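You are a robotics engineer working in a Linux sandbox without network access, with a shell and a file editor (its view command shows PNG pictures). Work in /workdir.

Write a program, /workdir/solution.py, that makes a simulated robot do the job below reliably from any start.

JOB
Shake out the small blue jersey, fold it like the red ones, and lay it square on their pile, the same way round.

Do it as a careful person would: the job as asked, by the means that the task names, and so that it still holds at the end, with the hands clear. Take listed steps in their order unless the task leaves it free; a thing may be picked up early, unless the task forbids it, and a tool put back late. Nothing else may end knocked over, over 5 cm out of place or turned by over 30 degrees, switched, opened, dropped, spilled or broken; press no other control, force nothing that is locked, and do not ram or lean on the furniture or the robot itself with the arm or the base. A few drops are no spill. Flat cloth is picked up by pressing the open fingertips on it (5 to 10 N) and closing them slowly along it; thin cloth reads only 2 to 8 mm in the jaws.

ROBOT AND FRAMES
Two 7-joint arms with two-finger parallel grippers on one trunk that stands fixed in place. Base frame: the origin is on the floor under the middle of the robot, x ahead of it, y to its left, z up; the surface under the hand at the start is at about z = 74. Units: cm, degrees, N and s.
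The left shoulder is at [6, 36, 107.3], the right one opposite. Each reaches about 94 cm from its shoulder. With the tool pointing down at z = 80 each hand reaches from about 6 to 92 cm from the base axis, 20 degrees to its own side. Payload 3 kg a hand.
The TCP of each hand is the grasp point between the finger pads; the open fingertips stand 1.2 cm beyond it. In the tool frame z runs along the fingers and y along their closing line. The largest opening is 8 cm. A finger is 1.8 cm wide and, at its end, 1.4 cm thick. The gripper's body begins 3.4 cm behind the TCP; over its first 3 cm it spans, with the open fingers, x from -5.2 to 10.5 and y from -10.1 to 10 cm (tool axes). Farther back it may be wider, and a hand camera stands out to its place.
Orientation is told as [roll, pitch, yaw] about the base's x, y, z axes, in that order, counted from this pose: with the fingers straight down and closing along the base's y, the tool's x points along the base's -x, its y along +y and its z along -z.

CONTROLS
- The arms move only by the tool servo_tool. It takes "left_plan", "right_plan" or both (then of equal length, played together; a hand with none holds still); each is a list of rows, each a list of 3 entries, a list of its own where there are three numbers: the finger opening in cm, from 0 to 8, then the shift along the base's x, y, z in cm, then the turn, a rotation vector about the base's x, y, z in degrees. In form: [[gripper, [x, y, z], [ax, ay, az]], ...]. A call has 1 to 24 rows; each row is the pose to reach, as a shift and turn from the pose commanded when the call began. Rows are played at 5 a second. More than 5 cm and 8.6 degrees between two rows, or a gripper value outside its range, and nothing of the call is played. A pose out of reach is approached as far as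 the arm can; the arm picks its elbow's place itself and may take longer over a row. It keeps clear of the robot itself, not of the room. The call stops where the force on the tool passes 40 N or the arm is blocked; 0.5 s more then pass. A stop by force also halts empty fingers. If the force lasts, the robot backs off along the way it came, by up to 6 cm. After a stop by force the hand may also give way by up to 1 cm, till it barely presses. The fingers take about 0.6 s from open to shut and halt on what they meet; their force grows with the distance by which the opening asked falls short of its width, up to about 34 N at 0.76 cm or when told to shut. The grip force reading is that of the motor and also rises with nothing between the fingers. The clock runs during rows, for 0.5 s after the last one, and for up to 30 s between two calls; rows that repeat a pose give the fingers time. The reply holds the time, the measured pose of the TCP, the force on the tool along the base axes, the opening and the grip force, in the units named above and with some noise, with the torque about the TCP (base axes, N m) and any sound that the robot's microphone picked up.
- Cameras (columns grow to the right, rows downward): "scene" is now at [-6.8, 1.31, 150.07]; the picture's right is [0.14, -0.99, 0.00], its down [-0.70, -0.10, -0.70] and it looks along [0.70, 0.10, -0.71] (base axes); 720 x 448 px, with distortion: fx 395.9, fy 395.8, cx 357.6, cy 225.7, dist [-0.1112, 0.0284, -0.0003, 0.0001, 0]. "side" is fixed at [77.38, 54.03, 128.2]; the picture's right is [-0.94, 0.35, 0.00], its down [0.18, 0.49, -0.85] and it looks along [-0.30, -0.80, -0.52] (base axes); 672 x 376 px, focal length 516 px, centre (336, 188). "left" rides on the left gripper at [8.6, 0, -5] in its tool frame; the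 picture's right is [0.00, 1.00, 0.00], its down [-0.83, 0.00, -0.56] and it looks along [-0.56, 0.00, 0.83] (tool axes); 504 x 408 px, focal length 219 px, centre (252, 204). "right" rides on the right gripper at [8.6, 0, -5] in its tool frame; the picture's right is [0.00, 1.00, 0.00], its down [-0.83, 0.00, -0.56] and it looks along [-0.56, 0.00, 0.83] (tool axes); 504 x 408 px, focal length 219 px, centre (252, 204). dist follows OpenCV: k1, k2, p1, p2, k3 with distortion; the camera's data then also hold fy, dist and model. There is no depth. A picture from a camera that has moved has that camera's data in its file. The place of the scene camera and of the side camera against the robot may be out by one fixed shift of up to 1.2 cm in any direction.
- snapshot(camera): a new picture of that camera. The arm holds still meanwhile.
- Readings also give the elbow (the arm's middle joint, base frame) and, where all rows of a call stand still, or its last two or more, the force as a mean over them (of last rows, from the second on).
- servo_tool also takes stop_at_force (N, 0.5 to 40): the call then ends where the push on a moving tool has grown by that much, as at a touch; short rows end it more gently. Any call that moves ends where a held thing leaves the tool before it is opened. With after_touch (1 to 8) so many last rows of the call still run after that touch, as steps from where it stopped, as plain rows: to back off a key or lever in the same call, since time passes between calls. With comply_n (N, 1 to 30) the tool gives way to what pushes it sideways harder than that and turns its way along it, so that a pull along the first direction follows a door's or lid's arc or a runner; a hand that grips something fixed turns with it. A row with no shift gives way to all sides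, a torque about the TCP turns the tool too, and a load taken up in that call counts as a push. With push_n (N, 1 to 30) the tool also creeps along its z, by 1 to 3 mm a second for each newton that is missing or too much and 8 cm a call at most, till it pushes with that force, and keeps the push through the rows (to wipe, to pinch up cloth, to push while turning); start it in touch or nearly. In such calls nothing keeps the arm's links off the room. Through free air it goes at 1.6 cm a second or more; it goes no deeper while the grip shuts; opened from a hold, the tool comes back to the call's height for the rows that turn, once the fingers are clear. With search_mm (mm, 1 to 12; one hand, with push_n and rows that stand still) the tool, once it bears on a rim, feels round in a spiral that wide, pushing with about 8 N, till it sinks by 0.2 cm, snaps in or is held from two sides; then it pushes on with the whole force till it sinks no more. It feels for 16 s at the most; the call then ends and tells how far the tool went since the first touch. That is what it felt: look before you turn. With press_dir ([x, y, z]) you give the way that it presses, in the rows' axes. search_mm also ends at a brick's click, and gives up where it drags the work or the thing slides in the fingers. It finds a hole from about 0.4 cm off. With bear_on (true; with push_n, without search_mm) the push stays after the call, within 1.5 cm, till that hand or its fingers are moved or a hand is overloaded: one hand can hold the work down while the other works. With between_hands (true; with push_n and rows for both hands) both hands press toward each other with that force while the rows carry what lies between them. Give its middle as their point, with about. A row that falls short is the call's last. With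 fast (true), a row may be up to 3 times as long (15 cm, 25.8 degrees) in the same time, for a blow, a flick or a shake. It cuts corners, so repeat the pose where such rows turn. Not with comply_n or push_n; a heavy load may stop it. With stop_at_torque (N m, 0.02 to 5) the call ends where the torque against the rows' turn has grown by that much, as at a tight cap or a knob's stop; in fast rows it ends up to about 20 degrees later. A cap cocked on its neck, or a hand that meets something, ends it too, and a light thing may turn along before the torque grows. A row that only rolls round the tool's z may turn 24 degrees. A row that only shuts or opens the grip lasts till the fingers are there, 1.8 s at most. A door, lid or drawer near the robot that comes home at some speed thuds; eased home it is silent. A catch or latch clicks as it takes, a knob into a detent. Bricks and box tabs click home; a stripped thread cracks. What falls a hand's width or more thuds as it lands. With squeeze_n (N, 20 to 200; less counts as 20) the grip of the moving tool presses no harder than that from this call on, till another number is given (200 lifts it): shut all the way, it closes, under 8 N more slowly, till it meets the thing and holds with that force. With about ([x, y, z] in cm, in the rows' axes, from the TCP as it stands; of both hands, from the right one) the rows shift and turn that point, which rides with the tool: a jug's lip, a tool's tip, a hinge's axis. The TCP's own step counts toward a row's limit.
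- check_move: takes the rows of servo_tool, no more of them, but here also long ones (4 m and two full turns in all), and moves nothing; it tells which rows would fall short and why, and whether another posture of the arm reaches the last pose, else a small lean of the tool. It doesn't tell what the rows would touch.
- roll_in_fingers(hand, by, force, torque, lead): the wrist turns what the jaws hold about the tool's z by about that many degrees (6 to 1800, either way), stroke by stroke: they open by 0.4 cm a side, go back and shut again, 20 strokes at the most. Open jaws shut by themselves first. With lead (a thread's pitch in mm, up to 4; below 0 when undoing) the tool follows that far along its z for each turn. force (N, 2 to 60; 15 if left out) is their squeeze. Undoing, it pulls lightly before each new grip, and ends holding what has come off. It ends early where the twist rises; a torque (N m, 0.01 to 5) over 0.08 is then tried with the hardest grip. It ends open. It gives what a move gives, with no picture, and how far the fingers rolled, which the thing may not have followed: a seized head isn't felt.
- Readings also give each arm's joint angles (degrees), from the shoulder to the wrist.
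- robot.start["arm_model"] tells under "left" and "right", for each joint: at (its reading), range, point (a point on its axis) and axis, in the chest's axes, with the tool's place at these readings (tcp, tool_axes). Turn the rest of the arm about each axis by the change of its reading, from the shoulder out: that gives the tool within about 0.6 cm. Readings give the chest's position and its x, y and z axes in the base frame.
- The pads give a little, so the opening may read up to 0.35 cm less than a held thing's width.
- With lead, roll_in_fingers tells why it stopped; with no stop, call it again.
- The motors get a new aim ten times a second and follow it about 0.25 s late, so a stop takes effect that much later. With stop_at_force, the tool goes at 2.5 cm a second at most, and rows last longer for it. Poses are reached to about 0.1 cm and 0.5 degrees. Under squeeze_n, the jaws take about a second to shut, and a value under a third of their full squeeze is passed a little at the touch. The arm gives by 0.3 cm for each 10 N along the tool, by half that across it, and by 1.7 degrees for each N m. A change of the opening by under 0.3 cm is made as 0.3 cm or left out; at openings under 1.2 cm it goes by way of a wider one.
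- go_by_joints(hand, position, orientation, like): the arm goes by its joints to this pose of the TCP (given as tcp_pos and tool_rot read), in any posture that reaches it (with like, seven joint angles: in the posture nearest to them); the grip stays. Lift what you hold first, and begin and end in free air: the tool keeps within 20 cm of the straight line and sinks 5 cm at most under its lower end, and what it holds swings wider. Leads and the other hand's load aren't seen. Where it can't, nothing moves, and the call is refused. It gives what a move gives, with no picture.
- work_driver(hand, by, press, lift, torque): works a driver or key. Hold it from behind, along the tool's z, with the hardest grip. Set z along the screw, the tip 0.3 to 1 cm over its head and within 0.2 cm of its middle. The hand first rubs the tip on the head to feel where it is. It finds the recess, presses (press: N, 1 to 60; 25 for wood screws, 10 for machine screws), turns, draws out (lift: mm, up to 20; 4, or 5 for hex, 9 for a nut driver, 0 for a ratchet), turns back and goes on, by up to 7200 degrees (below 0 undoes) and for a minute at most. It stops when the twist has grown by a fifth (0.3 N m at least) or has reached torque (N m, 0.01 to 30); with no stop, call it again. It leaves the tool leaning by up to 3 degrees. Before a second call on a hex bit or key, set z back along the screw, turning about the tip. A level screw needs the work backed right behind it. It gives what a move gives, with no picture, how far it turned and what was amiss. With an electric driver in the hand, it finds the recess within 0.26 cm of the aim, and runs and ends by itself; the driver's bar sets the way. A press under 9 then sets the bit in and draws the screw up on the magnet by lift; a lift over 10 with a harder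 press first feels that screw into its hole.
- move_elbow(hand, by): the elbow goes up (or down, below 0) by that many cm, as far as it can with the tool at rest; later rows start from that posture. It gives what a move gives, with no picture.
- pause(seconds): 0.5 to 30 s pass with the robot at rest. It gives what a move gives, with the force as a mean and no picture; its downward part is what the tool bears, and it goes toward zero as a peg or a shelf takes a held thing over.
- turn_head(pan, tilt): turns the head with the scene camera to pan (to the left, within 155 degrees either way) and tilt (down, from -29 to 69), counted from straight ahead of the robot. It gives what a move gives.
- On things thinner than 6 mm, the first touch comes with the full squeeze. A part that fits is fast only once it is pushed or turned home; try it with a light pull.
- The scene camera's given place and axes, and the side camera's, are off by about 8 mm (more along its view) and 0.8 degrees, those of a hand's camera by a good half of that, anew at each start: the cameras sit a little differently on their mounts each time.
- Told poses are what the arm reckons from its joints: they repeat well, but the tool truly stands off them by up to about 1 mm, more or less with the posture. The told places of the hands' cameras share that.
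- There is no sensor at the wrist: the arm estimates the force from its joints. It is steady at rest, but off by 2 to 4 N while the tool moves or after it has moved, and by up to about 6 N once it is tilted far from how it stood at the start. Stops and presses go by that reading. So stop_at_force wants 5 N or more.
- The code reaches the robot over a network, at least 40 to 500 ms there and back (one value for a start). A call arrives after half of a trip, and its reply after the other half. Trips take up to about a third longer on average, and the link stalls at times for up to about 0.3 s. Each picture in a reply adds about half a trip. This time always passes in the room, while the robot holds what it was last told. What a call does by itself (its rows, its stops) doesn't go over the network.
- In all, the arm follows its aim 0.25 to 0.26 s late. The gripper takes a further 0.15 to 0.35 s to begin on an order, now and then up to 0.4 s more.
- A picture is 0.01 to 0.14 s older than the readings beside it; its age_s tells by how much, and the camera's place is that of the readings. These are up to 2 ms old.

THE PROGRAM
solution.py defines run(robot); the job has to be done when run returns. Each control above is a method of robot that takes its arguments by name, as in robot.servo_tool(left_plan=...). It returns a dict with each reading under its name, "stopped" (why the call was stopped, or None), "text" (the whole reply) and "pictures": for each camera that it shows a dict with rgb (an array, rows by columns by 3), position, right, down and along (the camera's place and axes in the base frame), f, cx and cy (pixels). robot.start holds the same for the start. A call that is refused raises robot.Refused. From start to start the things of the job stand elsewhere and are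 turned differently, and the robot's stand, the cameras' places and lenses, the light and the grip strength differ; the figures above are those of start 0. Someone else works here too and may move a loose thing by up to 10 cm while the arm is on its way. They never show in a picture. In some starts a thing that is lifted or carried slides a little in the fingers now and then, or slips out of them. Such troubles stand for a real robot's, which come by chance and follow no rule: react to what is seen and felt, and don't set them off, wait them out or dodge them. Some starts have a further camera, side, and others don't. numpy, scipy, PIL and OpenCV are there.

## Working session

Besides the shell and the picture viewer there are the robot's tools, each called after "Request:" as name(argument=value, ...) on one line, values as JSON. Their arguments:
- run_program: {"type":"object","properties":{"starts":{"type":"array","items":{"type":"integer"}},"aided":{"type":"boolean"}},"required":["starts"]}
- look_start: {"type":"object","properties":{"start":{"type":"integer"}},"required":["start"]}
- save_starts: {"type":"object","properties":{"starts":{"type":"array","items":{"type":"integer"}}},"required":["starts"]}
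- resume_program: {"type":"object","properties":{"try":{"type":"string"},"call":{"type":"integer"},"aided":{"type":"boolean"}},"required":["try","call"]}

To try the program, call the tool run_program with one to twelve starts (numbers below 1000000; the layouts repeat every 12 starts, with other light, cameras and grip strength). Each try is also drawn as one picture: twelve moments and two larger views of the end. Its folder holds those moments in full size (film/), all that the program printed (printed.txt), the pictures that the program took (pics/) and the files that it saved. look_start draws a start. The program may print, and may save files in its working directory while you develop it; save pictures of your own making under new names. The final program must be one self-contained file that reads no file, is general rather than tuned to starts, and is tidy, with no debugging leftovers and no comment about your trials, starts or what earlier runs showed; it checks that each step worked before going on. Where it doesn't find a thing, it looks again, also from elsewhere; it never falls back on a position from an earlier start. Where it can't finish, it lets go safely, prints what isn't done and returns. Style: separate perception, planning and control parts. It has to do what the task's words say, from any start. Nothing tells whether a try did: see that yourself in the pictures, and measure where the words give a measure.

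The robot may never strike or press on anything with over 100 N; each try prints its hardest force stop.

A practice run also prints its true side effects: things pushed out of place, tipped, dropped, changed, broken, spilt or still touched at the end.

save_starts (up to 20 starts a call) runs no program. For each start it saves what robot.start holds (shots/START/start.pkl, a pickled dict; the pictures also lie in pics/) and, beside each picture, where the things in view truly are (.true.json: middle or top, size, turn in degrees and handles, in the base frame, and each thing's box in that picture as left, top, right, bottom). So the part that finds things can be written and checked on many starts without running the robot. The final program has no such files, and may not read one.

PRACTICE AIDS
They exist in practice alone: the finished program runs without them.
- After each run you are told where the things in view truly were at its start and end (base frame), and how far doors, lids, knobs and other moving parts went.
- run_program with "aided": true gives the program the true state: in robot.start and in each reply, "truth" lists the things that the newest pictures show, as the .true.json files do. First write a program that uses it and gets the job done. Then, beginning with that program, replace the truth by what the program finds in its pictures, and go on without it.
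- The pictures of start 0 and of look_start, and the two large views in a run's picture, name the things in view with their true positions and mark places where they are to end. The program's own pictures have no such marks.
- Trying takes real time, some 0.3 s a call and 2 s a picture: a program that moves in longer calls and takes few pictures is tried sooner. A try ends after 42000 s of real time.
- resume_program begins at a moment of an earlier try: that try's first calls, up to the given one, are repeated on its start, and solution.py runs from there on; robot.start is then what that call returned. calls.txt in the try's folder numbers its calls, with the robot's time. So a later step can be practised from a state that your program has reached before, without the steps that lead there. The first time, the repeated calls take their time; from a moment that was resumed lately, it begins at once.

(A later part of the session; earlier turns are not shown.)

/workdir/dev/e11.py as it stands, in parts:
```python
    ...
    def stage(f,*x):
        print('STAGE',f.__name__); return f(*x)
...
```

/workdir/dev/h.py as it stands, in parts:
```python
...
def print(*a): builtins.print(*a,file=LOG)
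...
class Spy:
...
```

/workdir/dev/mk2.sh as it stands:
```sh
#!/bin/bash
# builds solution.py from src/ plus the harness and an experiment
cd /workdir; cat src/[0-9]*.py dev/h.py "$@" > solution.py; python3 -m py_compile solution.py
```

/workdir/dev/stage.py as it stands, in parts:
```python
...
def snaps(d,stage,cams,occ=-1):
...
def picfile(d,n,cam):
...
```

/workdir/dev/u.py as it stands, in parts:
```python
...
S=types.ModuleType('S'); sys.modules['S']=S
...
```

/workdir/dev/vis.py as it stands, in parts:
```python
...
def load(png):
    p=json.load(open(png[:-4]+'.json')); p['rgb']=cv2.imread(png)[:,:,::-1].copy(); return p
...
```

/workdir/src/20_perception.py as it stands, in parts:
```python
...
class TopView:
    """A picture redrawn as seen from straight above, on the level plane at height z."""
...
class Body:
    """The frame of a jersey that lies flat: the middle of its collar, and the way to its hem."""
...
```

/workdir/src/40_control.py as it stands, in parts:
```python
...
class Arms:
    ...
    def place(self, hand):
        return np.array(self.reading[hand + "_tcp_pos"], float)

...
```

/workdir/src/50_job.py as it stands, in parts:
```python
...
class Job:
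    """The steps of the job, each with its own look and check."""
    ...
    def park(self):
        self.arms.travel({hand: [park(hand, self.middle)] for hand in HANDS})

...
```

```bash
cd /workdir; cat > /tmp/a.py <<'E'
exec(open('/workdir/dev/stage.py').read())
import glob
def height(pics,xy,r=(6,6),hs=np.arange(70,84,0.1)):
    l=[np.corrcoef([S.TopView(p,z,xy,r).rgb[...,1].ravel() for p in pics])[0,1] for z in hs]
    return round(hs[np.nanargmax(l)],1),round(np.nanmax(l),2)
for run in ('021','023'):
  for d in sorted(glob.glob(f'/workdir/keep/{run}/*')):
    s=snaps(d,'survey',('right',),0); ps=[load(picfile(d,*x)) for x in s]
    T=open(d+'/log.txt').read()
    zt=float(re.findall(r'\nsurvey.*\] (\S+) - ',T)[0])
    g=re.findall(r'pile Box\(centre=array\(\[(.*?)\]\), size=array\(\[(.*?)\]\), yaw=(.*?)\)',T)[0]
    c=np.array(eval(g[0]))
    fl=re.findall(r'body Body.*length=np.float64\((.*?)\)',T)
    print(d[-6:],len(ps),round(zt,1),g[0],g[1],height(ps[:2],c),height(ps[:2],c+(2,19)),height(ps[:2],c+(-17,8),(5,10)),[round(float(x),1) for x in fl[:2]])
E
python3 /tmp/a.py
```

```text
021/36 4 79.2  67.7, -39.9 17.8, 17.6 (np.float64(79.2), np.float64(0.92)) (np.float64(74.8), np.float64(0.97)) (np.float64(74.6), np.float64(0.9)) [35.9, 35.7]
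021/37 4 78.6  62.3, -35.7 17.8, 17.4 (np.float64(78.5), np.float64(0.95)) (np.float64(74.0), np.float64(0.96)) (np.float64(70.0), np.float64(0.26)) [35.3, 34.8]
021/38 4 78.2  66.8, -50.7 18. , 17.6 (np.float64(78.3), np.float64(0.94)) (np.float64(73.5), np.float64(0.98)) (np.float64(73.9), np.float64(0.91)) [33.7, 33.3]
021/39 4 78.2  67.9, -39.9 18. , 17.8 (np.float64(78.3), np.float64(0.9)) (np.float64(73.7), np.float64(0.98)) (np.float64(73.2), np.float64(0.78)) [34.7, 34.1]
021/40 4 78.4  72. , -40.5 18. , 17.7 (np.float64(78.5), np.float64(0.94)) (np.float64(74.0), np.float64(0.98)) (np.float64(73.9), np.float64(0.92)) [35.6, 35.1]
021/41 4 78.6  72.8, -50.2 18. , 17.8 (np.float64(78.7), np.float64(0.93)) (np.float64(74.3), np.float64(0.96)) (np.float64(73.2), np.float64(0.87)) [35.8, 35.5]
021/42 4 79.2  68.2, -35.5 18. , 17.6 (np.float64(79.3), np.float64(0.9)) (np.float64(74.8), np.float64(0.97)) (np.float64(74.6), np.float64(0.93)) [36.0, 35.4]
021/43 4 79.0  68.3, -41.3 18. , 17.8 (np.float64(79.1), np.float64(0.93)) (np.float64(74.6), np.float64(0.98)) (np.float64(74.0), np.float64(0.92)) [35.2, 34.7]
021/44 4 79.4  67.8, -50.2 17.8, 17.6 (np.float64(79.3), np.float64(0.92)) (np.float64(74.9), np.float64(0.98)) (np.float64(74.6), np.float64(0.92)) [35.2, 35.0]
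021/45 4 78.2  62.2, -35.7 18. , 17.6 (np.float64(78.3), np.float64(0.93)) (np.float64(73.5), np.float64(0.99)) (np.float64(73.9), np.float64(0.93)) []
021/46 4 78.8  66.7, -40.7 17.6, 17.3 (np.float64(78.9), np.float64(0.94)) (np.float64(74.4), np.float64(0.98)) (np.float64(75.1), np.float64(0.9)) [33.8, 33.7]
021/47 4 78.4  73. , -50.5 18. , 17.6 (np.float64(78.5), np.float64(0.9)) (np.float64(74.1), np.float64(0.98)) (np.float64(73.7), np.float64(0.92)) [35.1, 35.0]
023/48 4 77.8  67.4, -40.6 17.9, 17.7 (np.float64(77.8), np.float64(0.92)) (np.float64(73.2), np.float64(0.98)) (np.float64(73.3), np.float64(0.91)) [34.5, 34.5]
023/49 4 78.4  62.3, -36.  17.8, 17.6 (np.float64(78.5), np.float64(0.93)) (np.float64(73.9), np.float64(0.98)) (np.float64(74.1), np.float64(0.94)) [35.1, 35.0]
023/50 4 78.0  67.3, -50.4 17.8, 17.4 (np.float64(77.9), np.float64(0.93)) (np.float64(73.5), np.float64(0.98)) (np.float64(73.5), np.float64(0.92)) [34.4, 34.5]
023/51 4 78.8  67.2, -40.1 18. , 17.6 (np.float64(78.9), np.float64(0.96)) (np.float64(74.6), np.float64(0.99)) (np.float64(74.0), np.float64(0.89)) [35.3, 35.3]
023/52 4 78.8  72.8, -40.6 18. , 17.6 (np.float64(78.9), np.float64(0.92)) (np.float64(74.3), np.float64(0.99)) (np.float64(74.4), np.float64(0.94)) [35.9, 35.8]
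023/53 4 78.6  72.9, -50.3 17.8, 17.6 (np.float64(78.6), np.float64(0.92)) (np.float64(74.3), np.float64(0.98)) (np.float64(73.6), np.float64(0.83)) [34.8, 34.5]
023/54 4 78.2  67.9, -35.5 17.8, 17.4 (np.float64(78.3), np.float64(0.92)) (np.float64(73.7), np.float64(0.97)) (np.float64(70.0), np.float64(0.03)) [35.0, 34.9]
023/55 4 78.4  67.4, -41.  17.8, 17.6 (np.float64(78.4), np.float64(0.93)) (np.float64(73.7), np.float64(0.99)) (np.float64(74.1), np.float64(0.95)) [34.6, 34.7]
023/56 4 77.8  67.4, -50.8 17.8, 17.6 (np.float64(77.9), np.float64(0.93)) (np.float64(73.5), np.float64(0.98)) (np.float64(73.4), np.float64(0.92)) [34.2, 34.2]
023/57 4 79.0  63.2, -34.9 18. , 17.6 (np.float64(79.0), np.float64(0.9)) (np.float64(75.0), np.float64(0.98)) (np.float64(73.8), np.float64(0.9)) [36.1, 35.6]
023/58 4 77.0  67.5, -40.8 18. , 17.8 (np.float64(77.1), np.float64(0.94)) (np.float64(72.6), np.float64(0.98)) (np.float64(70.0), np.float64(0.33)) [32.7, 32.5]
023/59 4 78.4  72.6, -50.5 18. , 17.6 (np.float64(78.5), np.float64(0.92)) (np.float64(73.8), np.float64(0.98)) (np.float64(73.9), np.float64(0.94)) [34.6, 34.6]
```

```bash
cd /workdir; for k in 48 49 50; do echo == $k; awk '/STAGE fetch_pile/{f=1} f' keep/023/$k/log.txt | grep -E "^STAGE|^  #.* R " | sed -E 's/ L \[[^E]*E\[[^]]*\]//; s/F\[[^]]*\] w[0-9.]+ g[0-9.]+//; s/ r=[0-9]+//' | cut -c1-150; done
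```

```text
== 48
STAGE fetch_pile Box(centre=array([72.2,  2.9]), size=array([16.6, 17.9]), yaw=0.8425113558769226) 
  #129 t=218.3 n=6 R [ 61.  -40.5 100.3] [ -0.  20. 180.]  J[  -7.   -1.    2.  138.    5.   23. -189.] E[ 14. -37. 139.] 
  #131 t=222.4 n=16 R [ 67.8 -48.3  89.8] [  0.  -0. -89.]  J[ 11.  28. -24. 109.  15.  46.  68.] E[ 28. -35. 132.] 
  #132 t=227.8 n=24 R [ 68.  -53.8  80.9] [ -0.  -0. -89.]  J[  3.  40. -20. 104.  20.  39.  61.] E[ 32. -37. 126.] 
  #133 t=230.0 n=8 R [ 68.  -53.7  76.8] [  0.  -0. -89.]  J[  2.  45. -18. 103.  22.  36.  59.] E[ 34. -38. 124.] 
  #134 t=233.6 n=15 R [ 67.5 -28.8  76.8] [  0.  -0. -89.]  J[ 24.  41. -17. 109.  21.  32.  82.] E[ 31. -27. 126.] 
  #135 t=235.7 n=4 R [ 67.5 -31.3  89.8] [  0.  -0. -89.]  J[ 26.  26. -23. 112.  14.  44.  84.] E[ 26. -30. 132.] 
  #136 t=239.3 n=15 R [ 61.  -18.9 100.3] [  0.  20. 180.]  J[   7.    2.   10.  133.  -15.   26. -150.] E[ 15. -33. 138.] 
  #138 t=241.2 n=4 R [ 73.4 -18.9  89.8] [   0.   -0. -179.]  J[   8.   37.    8.   91.   -6.   52. -163.] E[ 31. -31. 128.] 
  #139 t=246.6 n=24 R [ 79.  -18.8  80.8] [   0.    0. -179.]  J[   8.   56.    7.   72.   -8.   52. -164.] E[ 36. -31. 118.] 
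  #140 t=248.7 n=8 R [ 79.  -18.8  76.8] [   0.    0. -179.]  J[   8.   60.    7.   70.   -8.   50. -164.] E[ 37. -31. 116.] 
  #141 t=253.0 n=15 R [ 54.2 -19.2  76.8] [   0.   -0. -179.]  J[  11.   28.    7.  133.   -9.   19. -155.] E[ 28. -31. 131.] 
  #142 t=255.1 n=4 R [ 56.7 -19.2  89.8] [   0.   -0. -179.]  J[   8.   13.   10.  130.   -4.   37. -160.] E[ 21. -32. 136.] 
  #143 t=257.1 n=3 R [ 48.9 -19.4 100.4] [ -0.  20. 180.]  J[  10.  -17.   12.  154.   -9.   24. -150.] E[  4. -35. 140.] 
  #145 t=261.8 n=16 R [ 44.  -26.4  89.7] [  0.   0. -91.]  J[-40. -12.  58. 157.  21.  32.  90.] E[  9. -29. 139.] 
  #146 t=267.2 n=24 R [ 44.2 -32.1  80.8] [  0.  -0. -92.]  J[-38.  12.  37. 157. -31.  15. 120.] E[ 20. -40. 137.] 
  #147 t=269.4 n=8 R [ 44.2 -32.1  76.8] [  0.  -0. -92.]  J[-12.  19.  11. 155. -30.   8. 120.] E[ 24. -38. 135.] 
  #148 t=272.9 n=15 R [43.7 -6.9 76.7] [  0.   0. -91.]  J[ 47.  26.  -7. 140.  12.  15. 120.] E[ 21. -21. 132.] 
  #149 t=274.6 n=4 R [43.8 -9.5 89.8] [  0.   0. -91.]  J[100.   6. -64. 145.  11.  33. 119.] E[ 12. -28. 138.] 
  #150 t=278.2 n=15 R [ 37.2   2.6 100.3] [   0.   20. -180.]  J[125. -21. -69. 139. -51.  49. -90.] E[ 17. -39. 138.] 
STAGE see_packet [72.2  2.9] 
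  #152 t=280.2 n=5 R [ 65.8   2.8 100.4] [ -0.  20. 180.]  J[ 164.  -46. -114.   95.  -65.   61. -110.] E[ 32. -36. 127.] 
  #154 t=282.2 n=6 R [64.6 -3.8 86.9] [-12. -10.  92.]  J[ 156.  -52. -122.  107.  -63.   40.  -26.] E[ 34. -41. 123.] 
  #155 t=283.3 n=2 R [64.7 -3.7 79.7] [-12. -10.  92.]  J[ 157.  -62. -124.  104.  -75.   39.  -20.] E[ 36. -42. 118.] 
  #157 t=288.2 n=9 R [64.7 -3.6 76.2] [-12. -10.  92.]  J[ 157.  -68. -125.  101.  -82.   40.  -18.] E[ 37. -42. 115.] stopped in row 9 (right hand): 
  #158 t=289.8 n=5 R [66.1 -3.6 76.4] [-12. -10.  92.]  J[ 158.  -69. -124.   99.  -80.   41.  -21.] E[ 38. -42. 114.] 
  #159 t=293.8 n=17 R [38.  -3.6 82. ] [  0. -10.  91.]  J[ 142.  -50. -111.  142.  -77.   38.    2.] E[ 31. -46. 125.] 
  #161 t=295.1 n=10 R [38.  -3.6 81.8] [  0. -10.  91.]  J[ 143.  -50. -111.  142.  -77.   38.    2.] E[ 32. -46. 125.] stopped in row 3 (left hand): 
  #162 t=297.2 n=4 R [37.9 -3.7 89.7] [  0. -10.  91.]  J[131. -48. -94. 145. -64.  45.  -5.] E[ 28. -49. 128.] 
STAGE see_stack 
  #163 t=299.1 n=6 R [ 37.4   2.9 104.4] [   0.   20. -180.]  J[138. -46. -72. 134. -67.  73. -82.] E[ 27. -44. 131.] 
STAGE return_pile {'laden': True}
  #165 t=302.3 n=7 R [43.5  9.7 88.8] [-0. 25. 91.]  J[ 98.  46. -52.  99.  19.  71. -50.] E[  9.  -9. 126.] 
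  #166 t=307.7 n=24 R [43.4 15.2 79.9] [-0. 25. 91.]  J[ 90.  59. -43.  85.  24.  70. -47.] E[ 11.  -6. 119.] 
  #167 t=309.9 n=8 R [43.5 15.3 76. ] [-0. 25. 91.]  J[ 89.  63. -42.  83.  26.  68. -47.] E[ 12.  -5. 116.] 
  #168 t=315.2 n=24 R [ 61.4 -23.8  75.9] [  0.  25. 115.]  J[  63.   49.  -43.  122.   18.   22. -100.] E[ 24. -14. 123.] 
  #169 t=316.8 n=5 R [ 67.2 -30.7  75.9] [ 0. 25. 90.]  J[ 53.  57. -45. 106.  21.  38. -87.] E[ 29. -16. 120.] 
  #170 t=318.2 n=4 R [ 67.1 -28.1  89. ] [-0. 25. 91.]  J[ 63.  45. -56. 108.  15.  50. -87.] E[ 24. -16. 126.] 
STAGE see_stack 
  #171 t=320.1 n=6 R [ 61.  -40.5 104.3] [   0.   20. -180.]  J[  58.  -11.  -63.  136.  -16.   30. -174.] E[ 11. -42. 139.] 
STAGE see_stack 
  #173 t=321.2 n=2 R [ 62.6 -40.5 104.3] [ -0.  20. 180.]  J[  63.   -7.  -67.  132.   -8.   31. -179.] E[ 12. -40. 139.] 
  #175 t=323.3 n=6 R [ 52.  -27.1 106. ] [ 0.  0. 90.]  J[ 47. -15. -34. 134. -10.  59. -71.] E[  8. -40. 140.] 
== 49
STAGE fetch_pile Box(centre=array([72.6,  7. ]), size=array([16.9, 18.6]), yaw=2.602571725845337) 
  #141 t=282.7 n=6 R [ 56.  -35.9 100.4] [   0.   20. -180.]  J[  15.  -10.  -15.  148.   -6.   22. -176.] E[  9. -38. 140.] 
  #143 t=287.7 n=16 R [ 62.7 -45.2  89.8] [  0.  -0. -90.]  J[  9.  19. -19. 122.   9.  40.  75.] E[ 24. -36. 135.] 
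  #144 t=293.6 n=24 R [ 62.8 -50.7  80.8] [  0.   0. -90.]  J[  3.  32. -17. 118.  18.  32.  63.] E[ 29. -37. 130.] 
  #145 t=296.2 n=8 R [ 62.8 -50.7  76.8] [  0.   0. -90.]  J[  2.  37. -15. 117.  20.  28.  62.] E[ 32. -37. 128.] 
  #146 t=300.2 n=15 R [ 62.8 -26.1  76.8] [ -0.  -0. -90.]  J[ 26.  36. -15. 119.  18.  28.  88.] E[ 29. -27. 128.] 
  #147 t=302.1 n=4 R [ 62.8 -28.6  89.9] [ -0.  -0. -90.]  J[ 29.  19. -22. 122.  10.  41.  90.] E[ 23. -30. 135.] 
  #148 t=306.1 n=15 R [ 56.4 -15.3 100.3] [   0.   20. -180.]  J[  19.   -2.    4.  138.  -17.   26. -143.] E[ 13. -33. 139.] 
  #150 t=308.8 n=4 R [ 67.9 -16.3  89.8] [   0.    0. -180.]  J[  16.   29.    2.  104.   -1.   47. -162.] E[ 28. -29. 131.] 
  #151 t=314.5 n=24 R [ 73.4 -16.4  80.8] [ -0.  -0. 180.]  J[  14.   47.    2.   89.   -2.   45. -163.] E[ 34. -29. 123.] 
  #152 t=317.1 n=8 R [ 73.3 -16.3  76.8] [ -0.   0. 180.]  J[  16.   51.    1.   88.   -0.   41. -163.] E[ 35. -28. 121.] 
  #153 t=320.5 n=12 R [ 53.4 -16.3  76.8] [   0.    0. -180.]  J[  21.   28.    1.  133.   -2.   18. -156.] E[ 27. -28. 131.] 
  #154 t=322.3 n=4 R [ 55.9 -16.3  89.8] [   0.    0. -180.]  J[  18.   13.    4.  130.   -2.   37. -157.] E[ 20. -31. 136.] 
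  #155 t=324.0 n=3 R [ 47.6 -16.4 100.4] [ -0.  20. 180.]  J[  20.  -16.    6.  153.  -16.   26. -141.] E[  5. -36. 140.] 
  #157 t=329.0 n=16 R [ 43.1 -23.1  89.8] [  0.   0. -87.]  J[-19.  -9.  40. 157.  12.  30.  98.] E[  9. -31. 140.] 
  #158 t=334.7 n=24 R [ 43.2 -28.9  81.3] [  0.   0. -88.]  J[-22.   9.  28. 159. -18.  14. 112.] E[ 19. -37. 137.] 
  #159 t=337.5 n=9 R [ 43.2 -29.   76.8] [  0.   0. -88.]  J[ -0.  18.   6. 157. -19.   6. 113.] E[ 24. -35. 135.] 
  #160 t=341.7 n=16 R [43.1 -3.7 76.8] [ -0.  -0. -87.]  J[ 67.  29. -21. 135.  30.  21. 107.] E[ 17. -17. 131.] 
  #161 t=343.6 n=4 R [43.2 -6.3 89.8] [ -0.  -0. -87.]  J[ 88.   8. -49. 142.  10.  34. 119.] E[ 13. -27. 138.] 
  #162 t=347.6 n=15 R [ 36.7   5.8 100.3] [  0.  20. 180.]  J[  96.   -5.  -39.  136.  -32.   40. -100.] E[ 11. -32. 139.] 
STAGE see_packet [72.6  7. ] 
  #164 t=350.3 n=5 R [ 66.2   7.  100.3] [   0.   20. -180.]  J[  66.   35.  -35.   92.   10.   43. -148.] E[ 20. -16. 129.] 
  #166 t=353.4 n=6 R [65.1  0.3 87.1] [-12. -10.  94.]  J[ 63.  41. -34. 103.  45.  33. -91.] E[ 22. -15. 127.] 
  #167 t=354.9 n=2 R [65.   0.3 79.7] [-12. -10.  94.]  J[ 58.  48. -27. 101.  50.  27. -95.] E[ 24. -14. 123.] 
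  #169 t=360.6 n=9 R [65.1  0.3 76.2] [-12. -10.  94.]  J[ 55.  52. -24.  99.  51.  24. -97.] E[ 26. -14. 121.] stopped in row 9 (right hand): the for
  #170 t=363.2 n=5 R [66.6  0.5 76.3] [-13. -10.  95.]  J[ 54.  53. -24.  95.  50.  25. -96.] E[ 26. -14. 120.] 
  #171 t=368.6 n=18 R [36.  -0.9 82.7] [  1. -10.  94.]  J[ 82.  16. -29. 145.  47.  20. -84.] E[ 12. -21. 136.] 
  #173 t=371.4 n=10 R [36.  -0.9 81.9] [  1. -10.  94.]  J[ 81.  17. -27. 144.  49.  19. -86.] E[ 12. -20. 135.] stopped in row 6 (right hand): the fo
  #174 t=373.6 n=4 R [36.  -1.1 89.8] [  1. -10.  94.]  J[ 87.   2. -38. 148.  20.  25. -63.] E[ 11. -29. 139.] 
STAGE see_stack 
  #175 t=375.9 n=6 R [ 35.    5.9 104.4] [  -0.   20. -180.]  J[  90.  -10.  -30.  136.  -32.   47. -100.] E[ 10. -35. 140.] 
STAGE return_pile {'laden': True}
  #177 t=379.1 n=7 R [41.4 13.2 88.8] [ 0. 25. 90.]  J[ 86.  40. -34.  95.   7.  72. -38.] E[ 12. -11. 127.] 
  #178 t=384.9 n=24 R [41.5 18.8 80. ] [ 0. 25. 90.]  J[ 81.  56. -29.  78.  12.  72. -36.] E[ 14.  -7. 119.] 
  #179 t=387.5 n=8 R [41.4 18.8 75.8] [-0. 25. 90.]  J[ 80.  60. -27.  76.  12.  70. -36.] E[ 15.  -6. 116.] 
  #180 t=393.2 n=24 R [ 57.7 -19.9  75.9] [  0.  25. 110.]  J[ 60.  42. -36. 125.  -3.  24. -77.] E[ 23. -16. 126.] 
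  #181 t=395.0 n=4 R [ 62.3 -25.4  75.8] [-0. 25. 90.]  J[ 52.  47. -36. 114.   3.  35. -70.] E[ 27. -17. 124.] 
  #182 t=396.9 n=4 R [ 62.4 -22.9  89. ] [-0. 25. 90.]  J[ 61.  32. -45. 115.  -2.  49. -69.] E[ 22. -20. 131.] 
STAGE see_stack 
  #183 t=399.2 n=6 R [ 55.9 -36.  104.3] [  0.  20. 180.]  J[  53.  -23.  -54.  144.  -33.   34. -156.] E[  7. -46. 138.] 
STAGE see_stack 
  #185 t=401.4 n=2 R [ 56.2 -36.2 104.4] [  0.  20. 180.]  J[  54.  -22.  -54.  143.  -33.   34. -157.] E[  7. -46. 138.] 
  #187 t=404.5 n=6 R [ 52.  -22.5 106. ] [-0.  0. 90.]  J[ 48. -13. -30. 133.  -8.  59. -68.] E[  9. -39. 140.] 
== 50
STAGE fetch_pile Box(centre=array([72.2, -0.5]), size=array([16.8, 17.8]), yaw=-2.16107177734375) 
  #143 t=213.6 n=7 R [ 60.8 -50.3 100.3] [  0.  20. 180.]  J[  -8.    1.   -7.  134.   12.   26. -205.] E[ 15. -38. 139.] 
  #145 t=217.8 n=16 R [ 67.2 -56.8  89.8] [  0.   0. -90.]  J[ 14.  35. -37. 104.  26.  50.  55.] E[ 30. -35. 130.] 
  #146 t=223.2 n=24 R [ 67.3 -62.4  80.9] [ -0.   0. -90.]  J[  4.  47. -31.  97.  32.  45.  48.] E[ 34. -38. 124.] 
  #147 t=225.4 n=8 R [ 67.2 -62.3  76.8] [ -0.   0. -90.]  J[  3.  51. -30.  96.  35.  42.  46.] E[ 35. -38. 121.] 
  #148 t=230.6 n=19 R [ 67.2 -31.8  76.8] [  0.  -0. -90.]  J[ 33.  44. -28. 110.  34.  35.  72.] E[ 31. -25. 125.] 
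  #149 t=232.7 n=4 R [ 67.2 -34.2  89.8] [  0.  -0. -90.]  J[ 37.  29. -38. 112.  24.  46.  76.] E[ 26. -27. 132.] 
  #150 t=236.3 n=15 R [ 60.8 -22.3 100.4] [   0.   20. -180.]  J[  21.    1.   -7.  135.  -12.   25. -156.] E[ 14. -34. 139.] 
  #152 t=238.0 n=4 R [ 74.  -21.2  89.7] [  0.  -0. 180.]  J[  17.   37.   -6.   91.    5.   52. -170.] E[ 31. -29. 128.] 
  #153 t=243.5 n=24 R [ 79.5 -21.2  80.9] [  0.   0. 180.]  J[  15.   55.   -6.   73.    6.   52. -171.] E[ 36. -29. 118.] 
  #154 t=245.8 n=8 R [ 79.4 -21.2  76.8] [   0.   -0. -180.]  J[  15.   60.   -5.   70.    6.   50. -172.] E[ 37. -29. 116.] 
  #155 t=249.6 n=16 R [ 54.3 -21.2  76.8] [ -0.   0. 180.]  J[  22.   28.   -4.  134.    6.   18. -167.] E[ 27. -28. 131.] 
  #156 t=251.0 n=4 R [ 56.8 -21.2  89.9] [  0.   0. 180.]  J[  24.   12.   -7.  132.    2.   36. -165.] E[ 20. -31. 136.] 
  #157 t=252.3 n=3 R [ 49.5 -21.1 100.2] [  -0.   20. -180.]  J[  24.  -16.   -5.  154.  -18.   25. -146.] E[  6. -37. 140.] 
  #159 t=256.3 n=16 R [ 44.1 -27.7  89.9] [  0.   0. -97.]  J[-17.  -9.  31. 158.  10.  30. 102.] E[  9. -32. 140.] 
  #160 t=261.9 n=24 R [ 44.2 -33.7  81.3] [  0.  -0. -97.]  J[-21.   9.  22. 158. -15.  14. 111.] E[ 19. -38. 137.] 
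  #161 t=264.3 n=9 R [ 44.  -33.7  76.8] [ -0.  -0. -97.]  J[ -4.  18.   4. 156. -14.   6. 111.] E[ 23. -37. 135.] 
  #162 t=268.1 n=16 R [44.1 -8.9 76.8] [  0.   0. -97.]  J[ 63.  27. -22. 140.  34.  18. 107.] E[ 18. -19. 132.] 
  #163 t=269.9 n=4 R [ 44.1 -11.4  89.8] [  0.   0. -97.]  J[111.   8. -76. 146.  14.  33. 119.] E[ 11. -27. 138.] 
  #164 t=273.5 n=15 R [ 37.8   0.6 100.3] [  -0.   20. -180.]  J[132. -41. -74. 140. -67.  63. -82.] E[ 24. -45. 133.] 
STAGE see_packet [72.2 -0.5] 
  #166 t=275.3 n=5 R [ 65.7  -0.6 100.4] [ -0.  20. 180.]  J[ 154.  -51. -105.  100.  -72.   64. -110.] E[ 33. -40. 126.] 
  #168 t=277.6 n=6 R [64.3 -6.5 87. ] [-12. -10.  89.]  J[ 148.  -56. -116.  110.  -70.   44.  -22.] E[ 34. -45. 122.] 
  #169 t=278.7 n=2 R [64.2 -6.6 79.7] [-12. -10.  89.]  J[ 153.  -61. -125.  108.  -77.   38.  -18.] E[ 36. -43. 119.] 
  #171 t=283.7 n=9 R [64.2 -6.6 76.1] [-12. -10.  89.]  J[ 153.  -66. -125.  105.  -83.   39.  -16.] E[ 37. -44. 116.] stopped in row 9 (right hand): 
  #172 t=285.8 n=5 R [65.8 -6.6 76.1] [-12. -10.  89.]  J[ 154.  -68. -125.  102.  -82.   40.  -18.] E[ 37. -43. 115.] 
  #173 t=289.9 n=17 R [38.  -4.3 82.5] [ -0. -10.  86.]  J[ 141.  -48. -110.  144.  -77.   36.    6.] E[ 31. -46. 126.] 
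  #175 t=291.5 n=10 R [38.  -4.3 81.8] [ -0. -10.  86.]  J[ 142.  -48. -112.  143.  -78.   36.    7.] E[ 31. -46. 126.] stopped in row 5 (left hand): 
  #176 t=293.8 n=4 R [38.1 -4.4 89.7] [ -0. -10.  86.]  J[129. -46. -94. 146. -64.  43.  -1.] E[ 27. -49. 129.] 
STAGE see_stack 
  #177 t=295.8 n=6 R [ 38.    1.6 104.3] [  0.  20. 180.]  J[135. -46. -70. 135. -67.  73. -83.] E[ 26. -45. 131.] 
STAGE return_pile {'laden': True}
  #179 t=299.9 n=7 R [44.3  8.9 89. ] [ 0. 25. 90.]  J[ 92.  41. -45. 100.  13.  69. -47.] E[ 11. -11. 127.] 
  #180 t=305.2 n=24 R [44.3 14.5 79.9] [ 0. 25. 90.]  J[ 86.  56. -38.  85.  18.  69. -44.] E[ 13.  -7. 120.] 
  #181 t=307.5 n=8 R [44.3 14.4 76. ] [ 0. 25. 90.]  J[ 84.  60. -36.  84.  19.  66. -43.] E[ 14.  -6. 118.] 
  #182 t=312.9 n=24 R [ 57.3 -25.5  75.8] [  0.  25. 120.]  J[ 61.  42. -40. 133.   5.  12. -96.] E[ 23. -16. 126.] 
  #183 t=315.4 n=10 R [ 67.3 -40.   75.9] [-0. 25. 90.]  J[ 41.  53. -40. 110.  13.  31. -89.] E[ 31. -21. 121.] 
  #184 t=317.6 n=4 R [ 67.4 -37.5  88.8] [-0. 25. 90.]  J[ 51.  39. -51. 112.   7.  44. -88.] E[ 26. -21. 128.] 
STAGE see_stack 
  #185 t=319.6 n=6 R [ 60.9 -50.4 104.4] [  0.  20. 180.]  J[  30.   -4.  -45.  132.    5.   31. -199.] E[ 12. -39. 139.] 
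STAGE see_stack 
  #187 t=320.8 n=2 R [ 62.4 -49.8 104.3] [  -0.   20. -180.]  J[  30.   -0.  -45.  130.    9.   32. -202.] E[ 14. -38. 139.] 
  #189 t=322.9 n=6 R [ 52. -30. 106.] [ 0.  0. 90.]  J[ 20. -14. -12. 135.  -4.  58. -80.] E[  7. -37. 140.] 
```

```bash
cd /workdir; cat > /tmp/b.py <<'E'
import pickle,re,glob,numpy as np
from scipy.spatial.transform import Rotation as R
from scipy.optimize import least_squares
np.set_printoptions(precision=0,suppress=True,linewidth=200)
st=pickle.load(open('/workdir/shots/48/start.pkl','rb'))
print({k:(np.array(v).shape) for k,v in st['arm_model']['right'].items()}, st['arm_model']['right']['range'])
def fk(h,q):
    m=st['arm_model'][h]; pts=np.array(m['point'],float); ax=np.array(m['axis'],float); tcp=np.array(m['tcp'],float); T=np.array(m['tool_axes'],float)
    for i in range(7):
        r=R.from_rotvec(ax[i]*np.radians(q[i]-m['at'][i])); o=pts[i].copy()
        pts[i+1:]=r.apply(pts[i+1:]-o)+o if i<6 else pts[i+1:]; ax[i+1:]=r.apply(ax[i+1:]) if i<6 else ax[i+1:]; tcp=r.apply(tcp-o)+o; T=r.apply(T)
    c=np.array(st['chest position']); return tcp+c,T,pts+c
EASY={'right':np.array([8,-14,-8,135,-2,58,-80.]),'left':np.array([-8,-14,8,135,2,58,-100.])}
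seen=set()
for d in sorted(glob.glob('/workdir/keep/023/*')):
    for l in open(d+'/log.txt'):
        for m in re.finditer(r' ([LR]) \[([^\]]*)\] \[([^\]]*)\][^J]*J\[([^\]]*)\]',l):
            h={'L':'left','R':'right'}[m[1]]; p=np.array(m[2].split(),float); q=np.array(m[4].split(),float)
            if abs(p[0]-52)<.3 and abs(p[2]-106)<.3 and abs(q[2])>30 and (d,h,round(q[2]/15)) not in seen:
                seen.add((d,h,round(q[2]/15)))
                t0,T0,_=fk(h,q)
                g=least_squares(lambda x:np.r_[(fk(h,x)[0]-t0)*10,(fk(h,x)[1]-T0).ravel()*300,(x-EASY[h])*.02],EASY[h]).x
                path=[fk(h,q+(g-q)*s) for s in np.linspace(0,1,11)]
                dev=np.array([a[0]-t0 for a in path]); el=np.array([a[2][3] for a in path])
                print(d[-2:],h[0],p,q,'->',g,'dev',dev.min(0),dev.max(0),'elbow y',el[0,1].round(),el[:,1].min().round(),el[:,1].max().round())
E
python3 /tmp/b.py
```

```text
{'at': (7,), 'range': (7, 2), 'point': (7, 3), 'axis': (7, 3), 'slides': (7,), 'tcp': (3,), 'tool_axes': (3, 3)} [[-164.0, 164.0], [-99.0, 99.0], [-164.0, 164.0], [6.0, 174.0], [-164.0, 164.0], [-33.0, 179.0], [-209.0, 119.0]]
48 l [ 52.  39. 106.] [ -45.  -18.   39.  136.   14.   59. -105.] -> [-10. -14.   6. 136.   3.  58. -96.] dev [-0. -0.  0.] [0. 0. 1.] elbow y 30.0 30.0 35.0
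48 l [ 52.  47. 106.] [ -46.  -14.   32.  134.    9.   59. -110.] -> [ -14.  -12.    1.  134.    1.   58. -104.] dev [-0. -0. -0.] [0. 0. 0.] elbow y 32.0 32.0 36.0
48 r [ 52. -27. 106.] [ 47. -15. -34. 134. -10.  59. -71.] -> [ 14. -12.  -2. 134.  -1.  58. -78.] dev [-0. -0. -0.] [0. 0. 1.] elbow y -40.0 -40.0 -36.0
49 l [ 52.  44. 106.] [ -60.  -20.   48.  135.   18.   60. -113.] -> [ -13.  -13.    3.  136.    2.   58. -100.] dev [-0. -0.  0.] [0. 0. 1.] elbow y 28.0 28.0 36.0
49 l [ 52.  52. 106.] [ -53.  -12.   34.  132.    8.   58. -114.] -> [ -16.  -10.   -1.  132.   -0.   58. -108.] dev [-0. -0.  0.] [0. 0. 1.] elbow y 33.0 33.0 37.0
49 l [ 52.  43. 106.] [-107.   49.  111.  132.  -47.   76.  -63.] -> [ -12.  -14.    4.  136.    1.   58. -100.] dev [ -5.  -5. -17.] [0. 0. 0.] elbow y 59.0 35.0 59.0
50 l [ 52.  36. 106.] [ -46.  -20.   44.  136.   16.   60. -102.] -> [ -9. -14.   9. 136.   3.  58. -92.] dev [-0. -0.  0.] [0. 0. 1.] elbow y 28.0 28.0 35.0
50 l [ 52.  36. 106.] [-108.   36.  116.  134.  -35.   68.  -63.] -> [ -9. -15.   9. 136.   2.  58. -92.] dev [ -4.  -2. -15.] [0. 1. 0.] elbow y 53.0 34.0 53.0
51 l [ 52.  39. 106.] [ -46.  -18.   40.  136.   13.   59. -105.] -> [-11. -14.   6. 136.   1.  58. -96.] dev [-0. -0.  0.] [0. 0. 1.] elbow y 30.0 30.0 35.0
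51 l [ 52.  47. 106.] [ -50.  -14.   34.  133.    9.   59. -112.] -> [ -15.  -12.    0.  133.    0.   58. -105.] dev [-0. -0. -0.] [0. 0. 1.] elbow y 32.0 32.0 36.0
51 l [ 52.  39. 106.] [-116.   32.  118.  134.  -31.   65.  -70.] -> [-11. -14.   6. 136.   2.  58. -96.] dev [ -3.  -2. -14.] [0. 1. 0.] elbow y 51.0 35.0 51.0
51 r [ 52. -27. 106.] [ 51. -16. -38. 134. -12.  59. -70.] -> [ 13. -13.  -2. 134.  -1.  58. -78.] dev [-0. -0.  0.] [0. 0. 1.] elbow y -41.0 -41.0 -36.0
52 l [ 52.  39. 106.] [ -39.  -17.   34.  136.   12.   59. -102.] -> [-10. -14.   7. 136.   3.  58. -95.] dev [-0. -0.  0.] [0. 0. 0.] elbow y 31.0 31.0 35.0
52 l [ 52.  39. 106.] [ -47.  -19.   41.  136.   14.   60. -105.] -> [-11. -14.   7. 136.   2.  59. -95.] dev [-0. -0.  0.] [0. 0. 1.] elbow y 29.0 29.0 35.0
53 l [ 52.  36. 106.] [-37. -18.  35. 136.  12.  59. -99.] -> [ -9. -15.   9. 136.   3.  58. -92.] dev [-0. -0.  0.] [0. 0. 0.] elbow y 30.0 30.0 35.0
54 l [ 52.  44. 106.] [ -50.  -17.   38.  135.   12.   59. -110.] -> [ -13.  -13.    3.  135.    1.   58. -101.] dev [-0. -0.  0.] [0. 0. 1.] elbow y 30.0 30.0 36.0
54 l [ 52.  44. 106.] [ -42.  -15.   31.  135.    9.   59. -107.] -> [ -13.  -13.    3.  135.    1.   58. -101.] dev [-0. -0.  0.] [0. 0. 0.] elbow y 32.0 32.0 36.0
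55 l [ 52.  38. 106.] [ -56.  -22.   50.  135.   20.   61. -108.] -> [-10. -14.   7. 136.   3.  58. -95.] dev [-0. -0.  0.] [0. 0. 2.] elbow y 27.0 27.0 35.0
55 l [ 52.  46. 106.] [ -50.  -15.   35.  134.   10.   59. -111.] -> [ -14.  -12.    1.  134.    0.   58. -103.] dev [-0. -0. -0.] [0. 0. 1.] elbow y 32.0 32.0 36.0
55 r [ 52. -27. 106.] [-45. -21.  52. 134.  19.  61. -94.] -> [ 13. -13.  -3. 135.  -1.  58. -79.] dev [-0. -0. -0.] [0. 0. 2.] elbow y -27.0 -36.0 -27.0
56 r [ 52. -36. 106.] [ 45. -20. -42. 136. -15.  60. -78.] -> [  9. -15.  -8. 136.  -2.  58. -88.] dev [-0. -0.  0.] [0. 0. 1.] elbow y -43.0 -43.0 -37.0
56 l [ 52.  36. 106.] [-105.   41.  114.  134.  -40.   70.  -59.] -> [ -9. -15.   9. 137.   3.  57. -92.] dev [ -4.  -3. -16.] [0. 1. 0.] elbow y 55.0 34.0 55.0
56 r [ 52. -30. 106.] [ 105.   50. -111.  132.   48.   77. -119.] -> [ 12. -14.  -5. 136.  -1.  58. -82.] dev [ -5.  -5. -18.] [0. 0. 0.] elbow y -12.0 -37.0 -12.0
56 l [ 52.  36. 106.] [-95.  57. 111. 132. -52.  82. -50.] -> [ -9. -15.   9. 136.   3.  58. -92.] dev [ -7.  -5. -18.] [0. 0. 0.] elbow y 61.0 34.0 61.0
57 r [ 52. -21. 106.] [ 51. -12. -32. 132.  -7.  58. -67.] -> [ 16. -10.   1. 132.   1.  58. -73.] dev [-0. -0.  0.] [0. 0. 0.] elbow y -39.0 -39.0 -35.0
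57 l [ 52.  45. 106.] [ -52.  -17.   39.  134.   12.   60. -110.] -> [ -13.  -13.    3.  134.    0.   59. -101.] dev [-0. -0. -0.] [0. 0. 1.] elbow y 30.0 30.0 36.0
57 l [ 52.  53. 106.] [ -56.  -11.   35.  131.    7.   59. -115.] -> [ -17.   -9.   -2.  131.   -1.   59. -109.] dev [-0. -0. -0.] [0. 0. 1.] elbow y 34.0 34.0 37.0
57 l [ 52.  45. 106.] [-116.   37.  113.  132.  -36.   69.  -73.] -> [ -14.  -13.    2.  134.    1.   59. -102.] dev [ -3.  -3. -15.] [0. 0. 0.] elbow y 54.0 36.0 54.0
57 l [ 52.  53. 106.] [-118.   39.  108.  128.  -40.   70.  -80.] -> [ -17.   -9.   -3.  131.   -1.   58. -109.] dev [ -3.  -4. -15.] [0. 0. 0.] elbow y 55.0 37.0 55.0
58 l [ 52.  39. 106.] [ -38.  -17.   33.  136.   11.   59. -102.] -> [-10. -14.   7. 136.   2.  58. -95.] dev [-0. -0.  0.] [0. 0. 0.] elbow y 31.0 31.0 35.0
58 l [ 52.  39. 106.] [ -66.  -27.   58.  135.   25.   63. -113.] -> [-11. -14.   7. 136.   1.  58. -94.] dev [-0. -0.  0.] [0. 0. 3.] elbow y 24.0 24.0 35.0
58 l [ 52.  39. 106.] [ -47.  -19.   41.  136.   14.   60. -105.] -> [-11. -14.   7. 136.   2.  59. -95.] dev [-0. -0.  0.] [0. 0. 1.] elbow y 29.0 29.0 35.0
58 l [ 52.  39. 106.] [-109.   39.  114.  133.  -38.   70.  -64.] -> [-11. -14.   7. 135.   2.  58. -95.] dev [ -4.  -3. -15.] [0. 0. 0.] elbow y 55.0 35.0 55.0
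58 l [ 52.  47. 106.] [-113.   42.  111.  131.  -42.   72.  -71.] -> [ -14.  -12.    2.  134.   -0.   58. -103.] dev [ -4.  -4. -16.] [0. 0. 0.] elbow y 56.0 36.0 56.0
59 l [ 52.  36. 106.] [-34. -17.  33. 136.  11.  59. -99.] -> [ -9. -14.   9. 136.   3.  58. -93.] dev [-0. -0.  0.] [0. 0. 0.] elbow y 31.0 31.0 35.0
59 l [ 52.  36. 106.] [ -40.  -18.   38.  136.   13.   59. -100.] -> [ -9. -14.   9. 136.   3.  58. -92.] dev [-0. -0.  0.] [0. 0. 1.] elbow y 30.0 30.0 35.0
59 r [ 52. -30. 106.] [-125.   19.  135.  135.  -16.   60.  -70.] -> [ 12. -13.  -4. 135.  -2.  58. -81.] dev [ -2.  -1. -11.] [0. 1. 0.] elbow y -43.0 -43.0 -34.0
```

```bash
cd /workdir; cat > dev/e16.py <<'E'
def run(robot):
    robot=Spy(robot); robot.joints=True
    job=Job(robot); a=job.arms; job.middle=3.0; job.park()
    def go(h,p,like):
        t=a.reading['time']
        try:
            a.reading=robot.go_by_joints(hand=h,position=list(p),orientation=list(a.reading[h+'_tool_rot']),like=list(like))
            builtins.print('ok',h,p,np.round(a.reading[h+'_joint angles']),a.reading[h+'_tcp_pos'],a.reading[h+'_tool_rot'],round(a.reading['time']-t,1),a.reading['stopped'],a.reading['text'][:200].replace('\n',' | ')); return True
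        except robot.Refused as e: builtins.print('refused',h,p,like,e)
    p=a.place('right').tolist(); q=[60,p[1],p[2]]
    W=(105,50,-111,132,48,77,-119); E=(8,-14,-8,135,-2,58,-80)
    if not go('right',p,W):
        go('right',q,(110,0,-100,125,0,58,-80)); go('right',p,W)
    if not go('right',p,E):
        j=a.reading['right_joint angles']
        go('right',q,(j[0],0,j[2],125,0,58,-80)); go('right',p,E)
E
dev/mk2.sh dev/w.py dev/e16.py
```

```text
(no output)
```

Request:
run_program(starts=[48], aided=true)

```text
start 48: the program ran to its end; ended at 10 s after 3 calls; force stops 0; side effects: none; picture: runs/025_start48/film.png
truly, at the start (base frame, cm): small blue jersey middle [69.5, 1.0, 76.2], its own corners (two of the hem, then the upper outer ends) [[63.6, -0.7, 74.2], [62.0, 4.6, 74.2], [71.2, 4.2, 75.4], [76.9, 1.1, 75.7]], the middle of its top edge [68.2, 13.2, 74.2], 20% lying open; folded red jersey middle [67.5, -40.6, 77.8], turned -89.0 degrees; folded red jersey middle [67.0, -41.0, 75.3], turned -91.0 degrees
truly, at the end (base frame, cm): small blue jersey middle [69.5, 1.0, 76.2], its own corners (two of the hem, then the upper outer ends) [[63.6, -0.7, 74.2], [62.0, 4.6, 74.2], [71.2, 4.2, 75.4], [76.9, 1.1, 75.7]], the middle of its top edge [68.2, 13.2, 74.2], 20% lying open; hall light switch middle [55.0, -59.6, 110.9], turned to 50.0 degrees (shut 0.0, open 50.0); folded red jersey middle [67.5, -40.6, 77.8], turned -89.0 degrees; folded red jersey middle [67.0, -41.0, 75.3], turned -91.0 degrees
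truly, parts that move: hall light switch turns from 0 (shut) to 50 (open) degrees: 50 at the start, 50 to 50 on the way, 50 at the end
ok right [51.98, -27.0, 105.95] [ 108.   49. -110.  131.   47.   77. -115.] [52.0, -27.0, 105.99] [0.2, 0.0, 90.2] 4.4 None time: 6.2 | left_tcp_pos: [52.03, 38.96, 105.97] | left_tool_rot: [-0.1, 0.0, -89.7] | left_contact_force: [1.8, -1.1, -1.6] | left_wrist_torque: [0.17, 0.19, -0.03] | left_gripper_width: 8.0 | left_gripper_force
ok right [51.98, -27.0, 105.95] [ 13. -12.  -2. 134.  -0.  59. -79.] [52.0, -27.0, 105.97] [0.4, -0.1, 90.0] 4.1 None time: 10.3 | left_tcp_pos: [52.02, 38.97, 105.97] | left_tool_rot: [-0.1, 0.0, -89.7] | left_contact_force: [-2.0, -0.1, -0.4] | left_wrist_torque: [0.15, -0.14, -0.12] | left_gripper_width: 8.0 | left_gripper_fo
```

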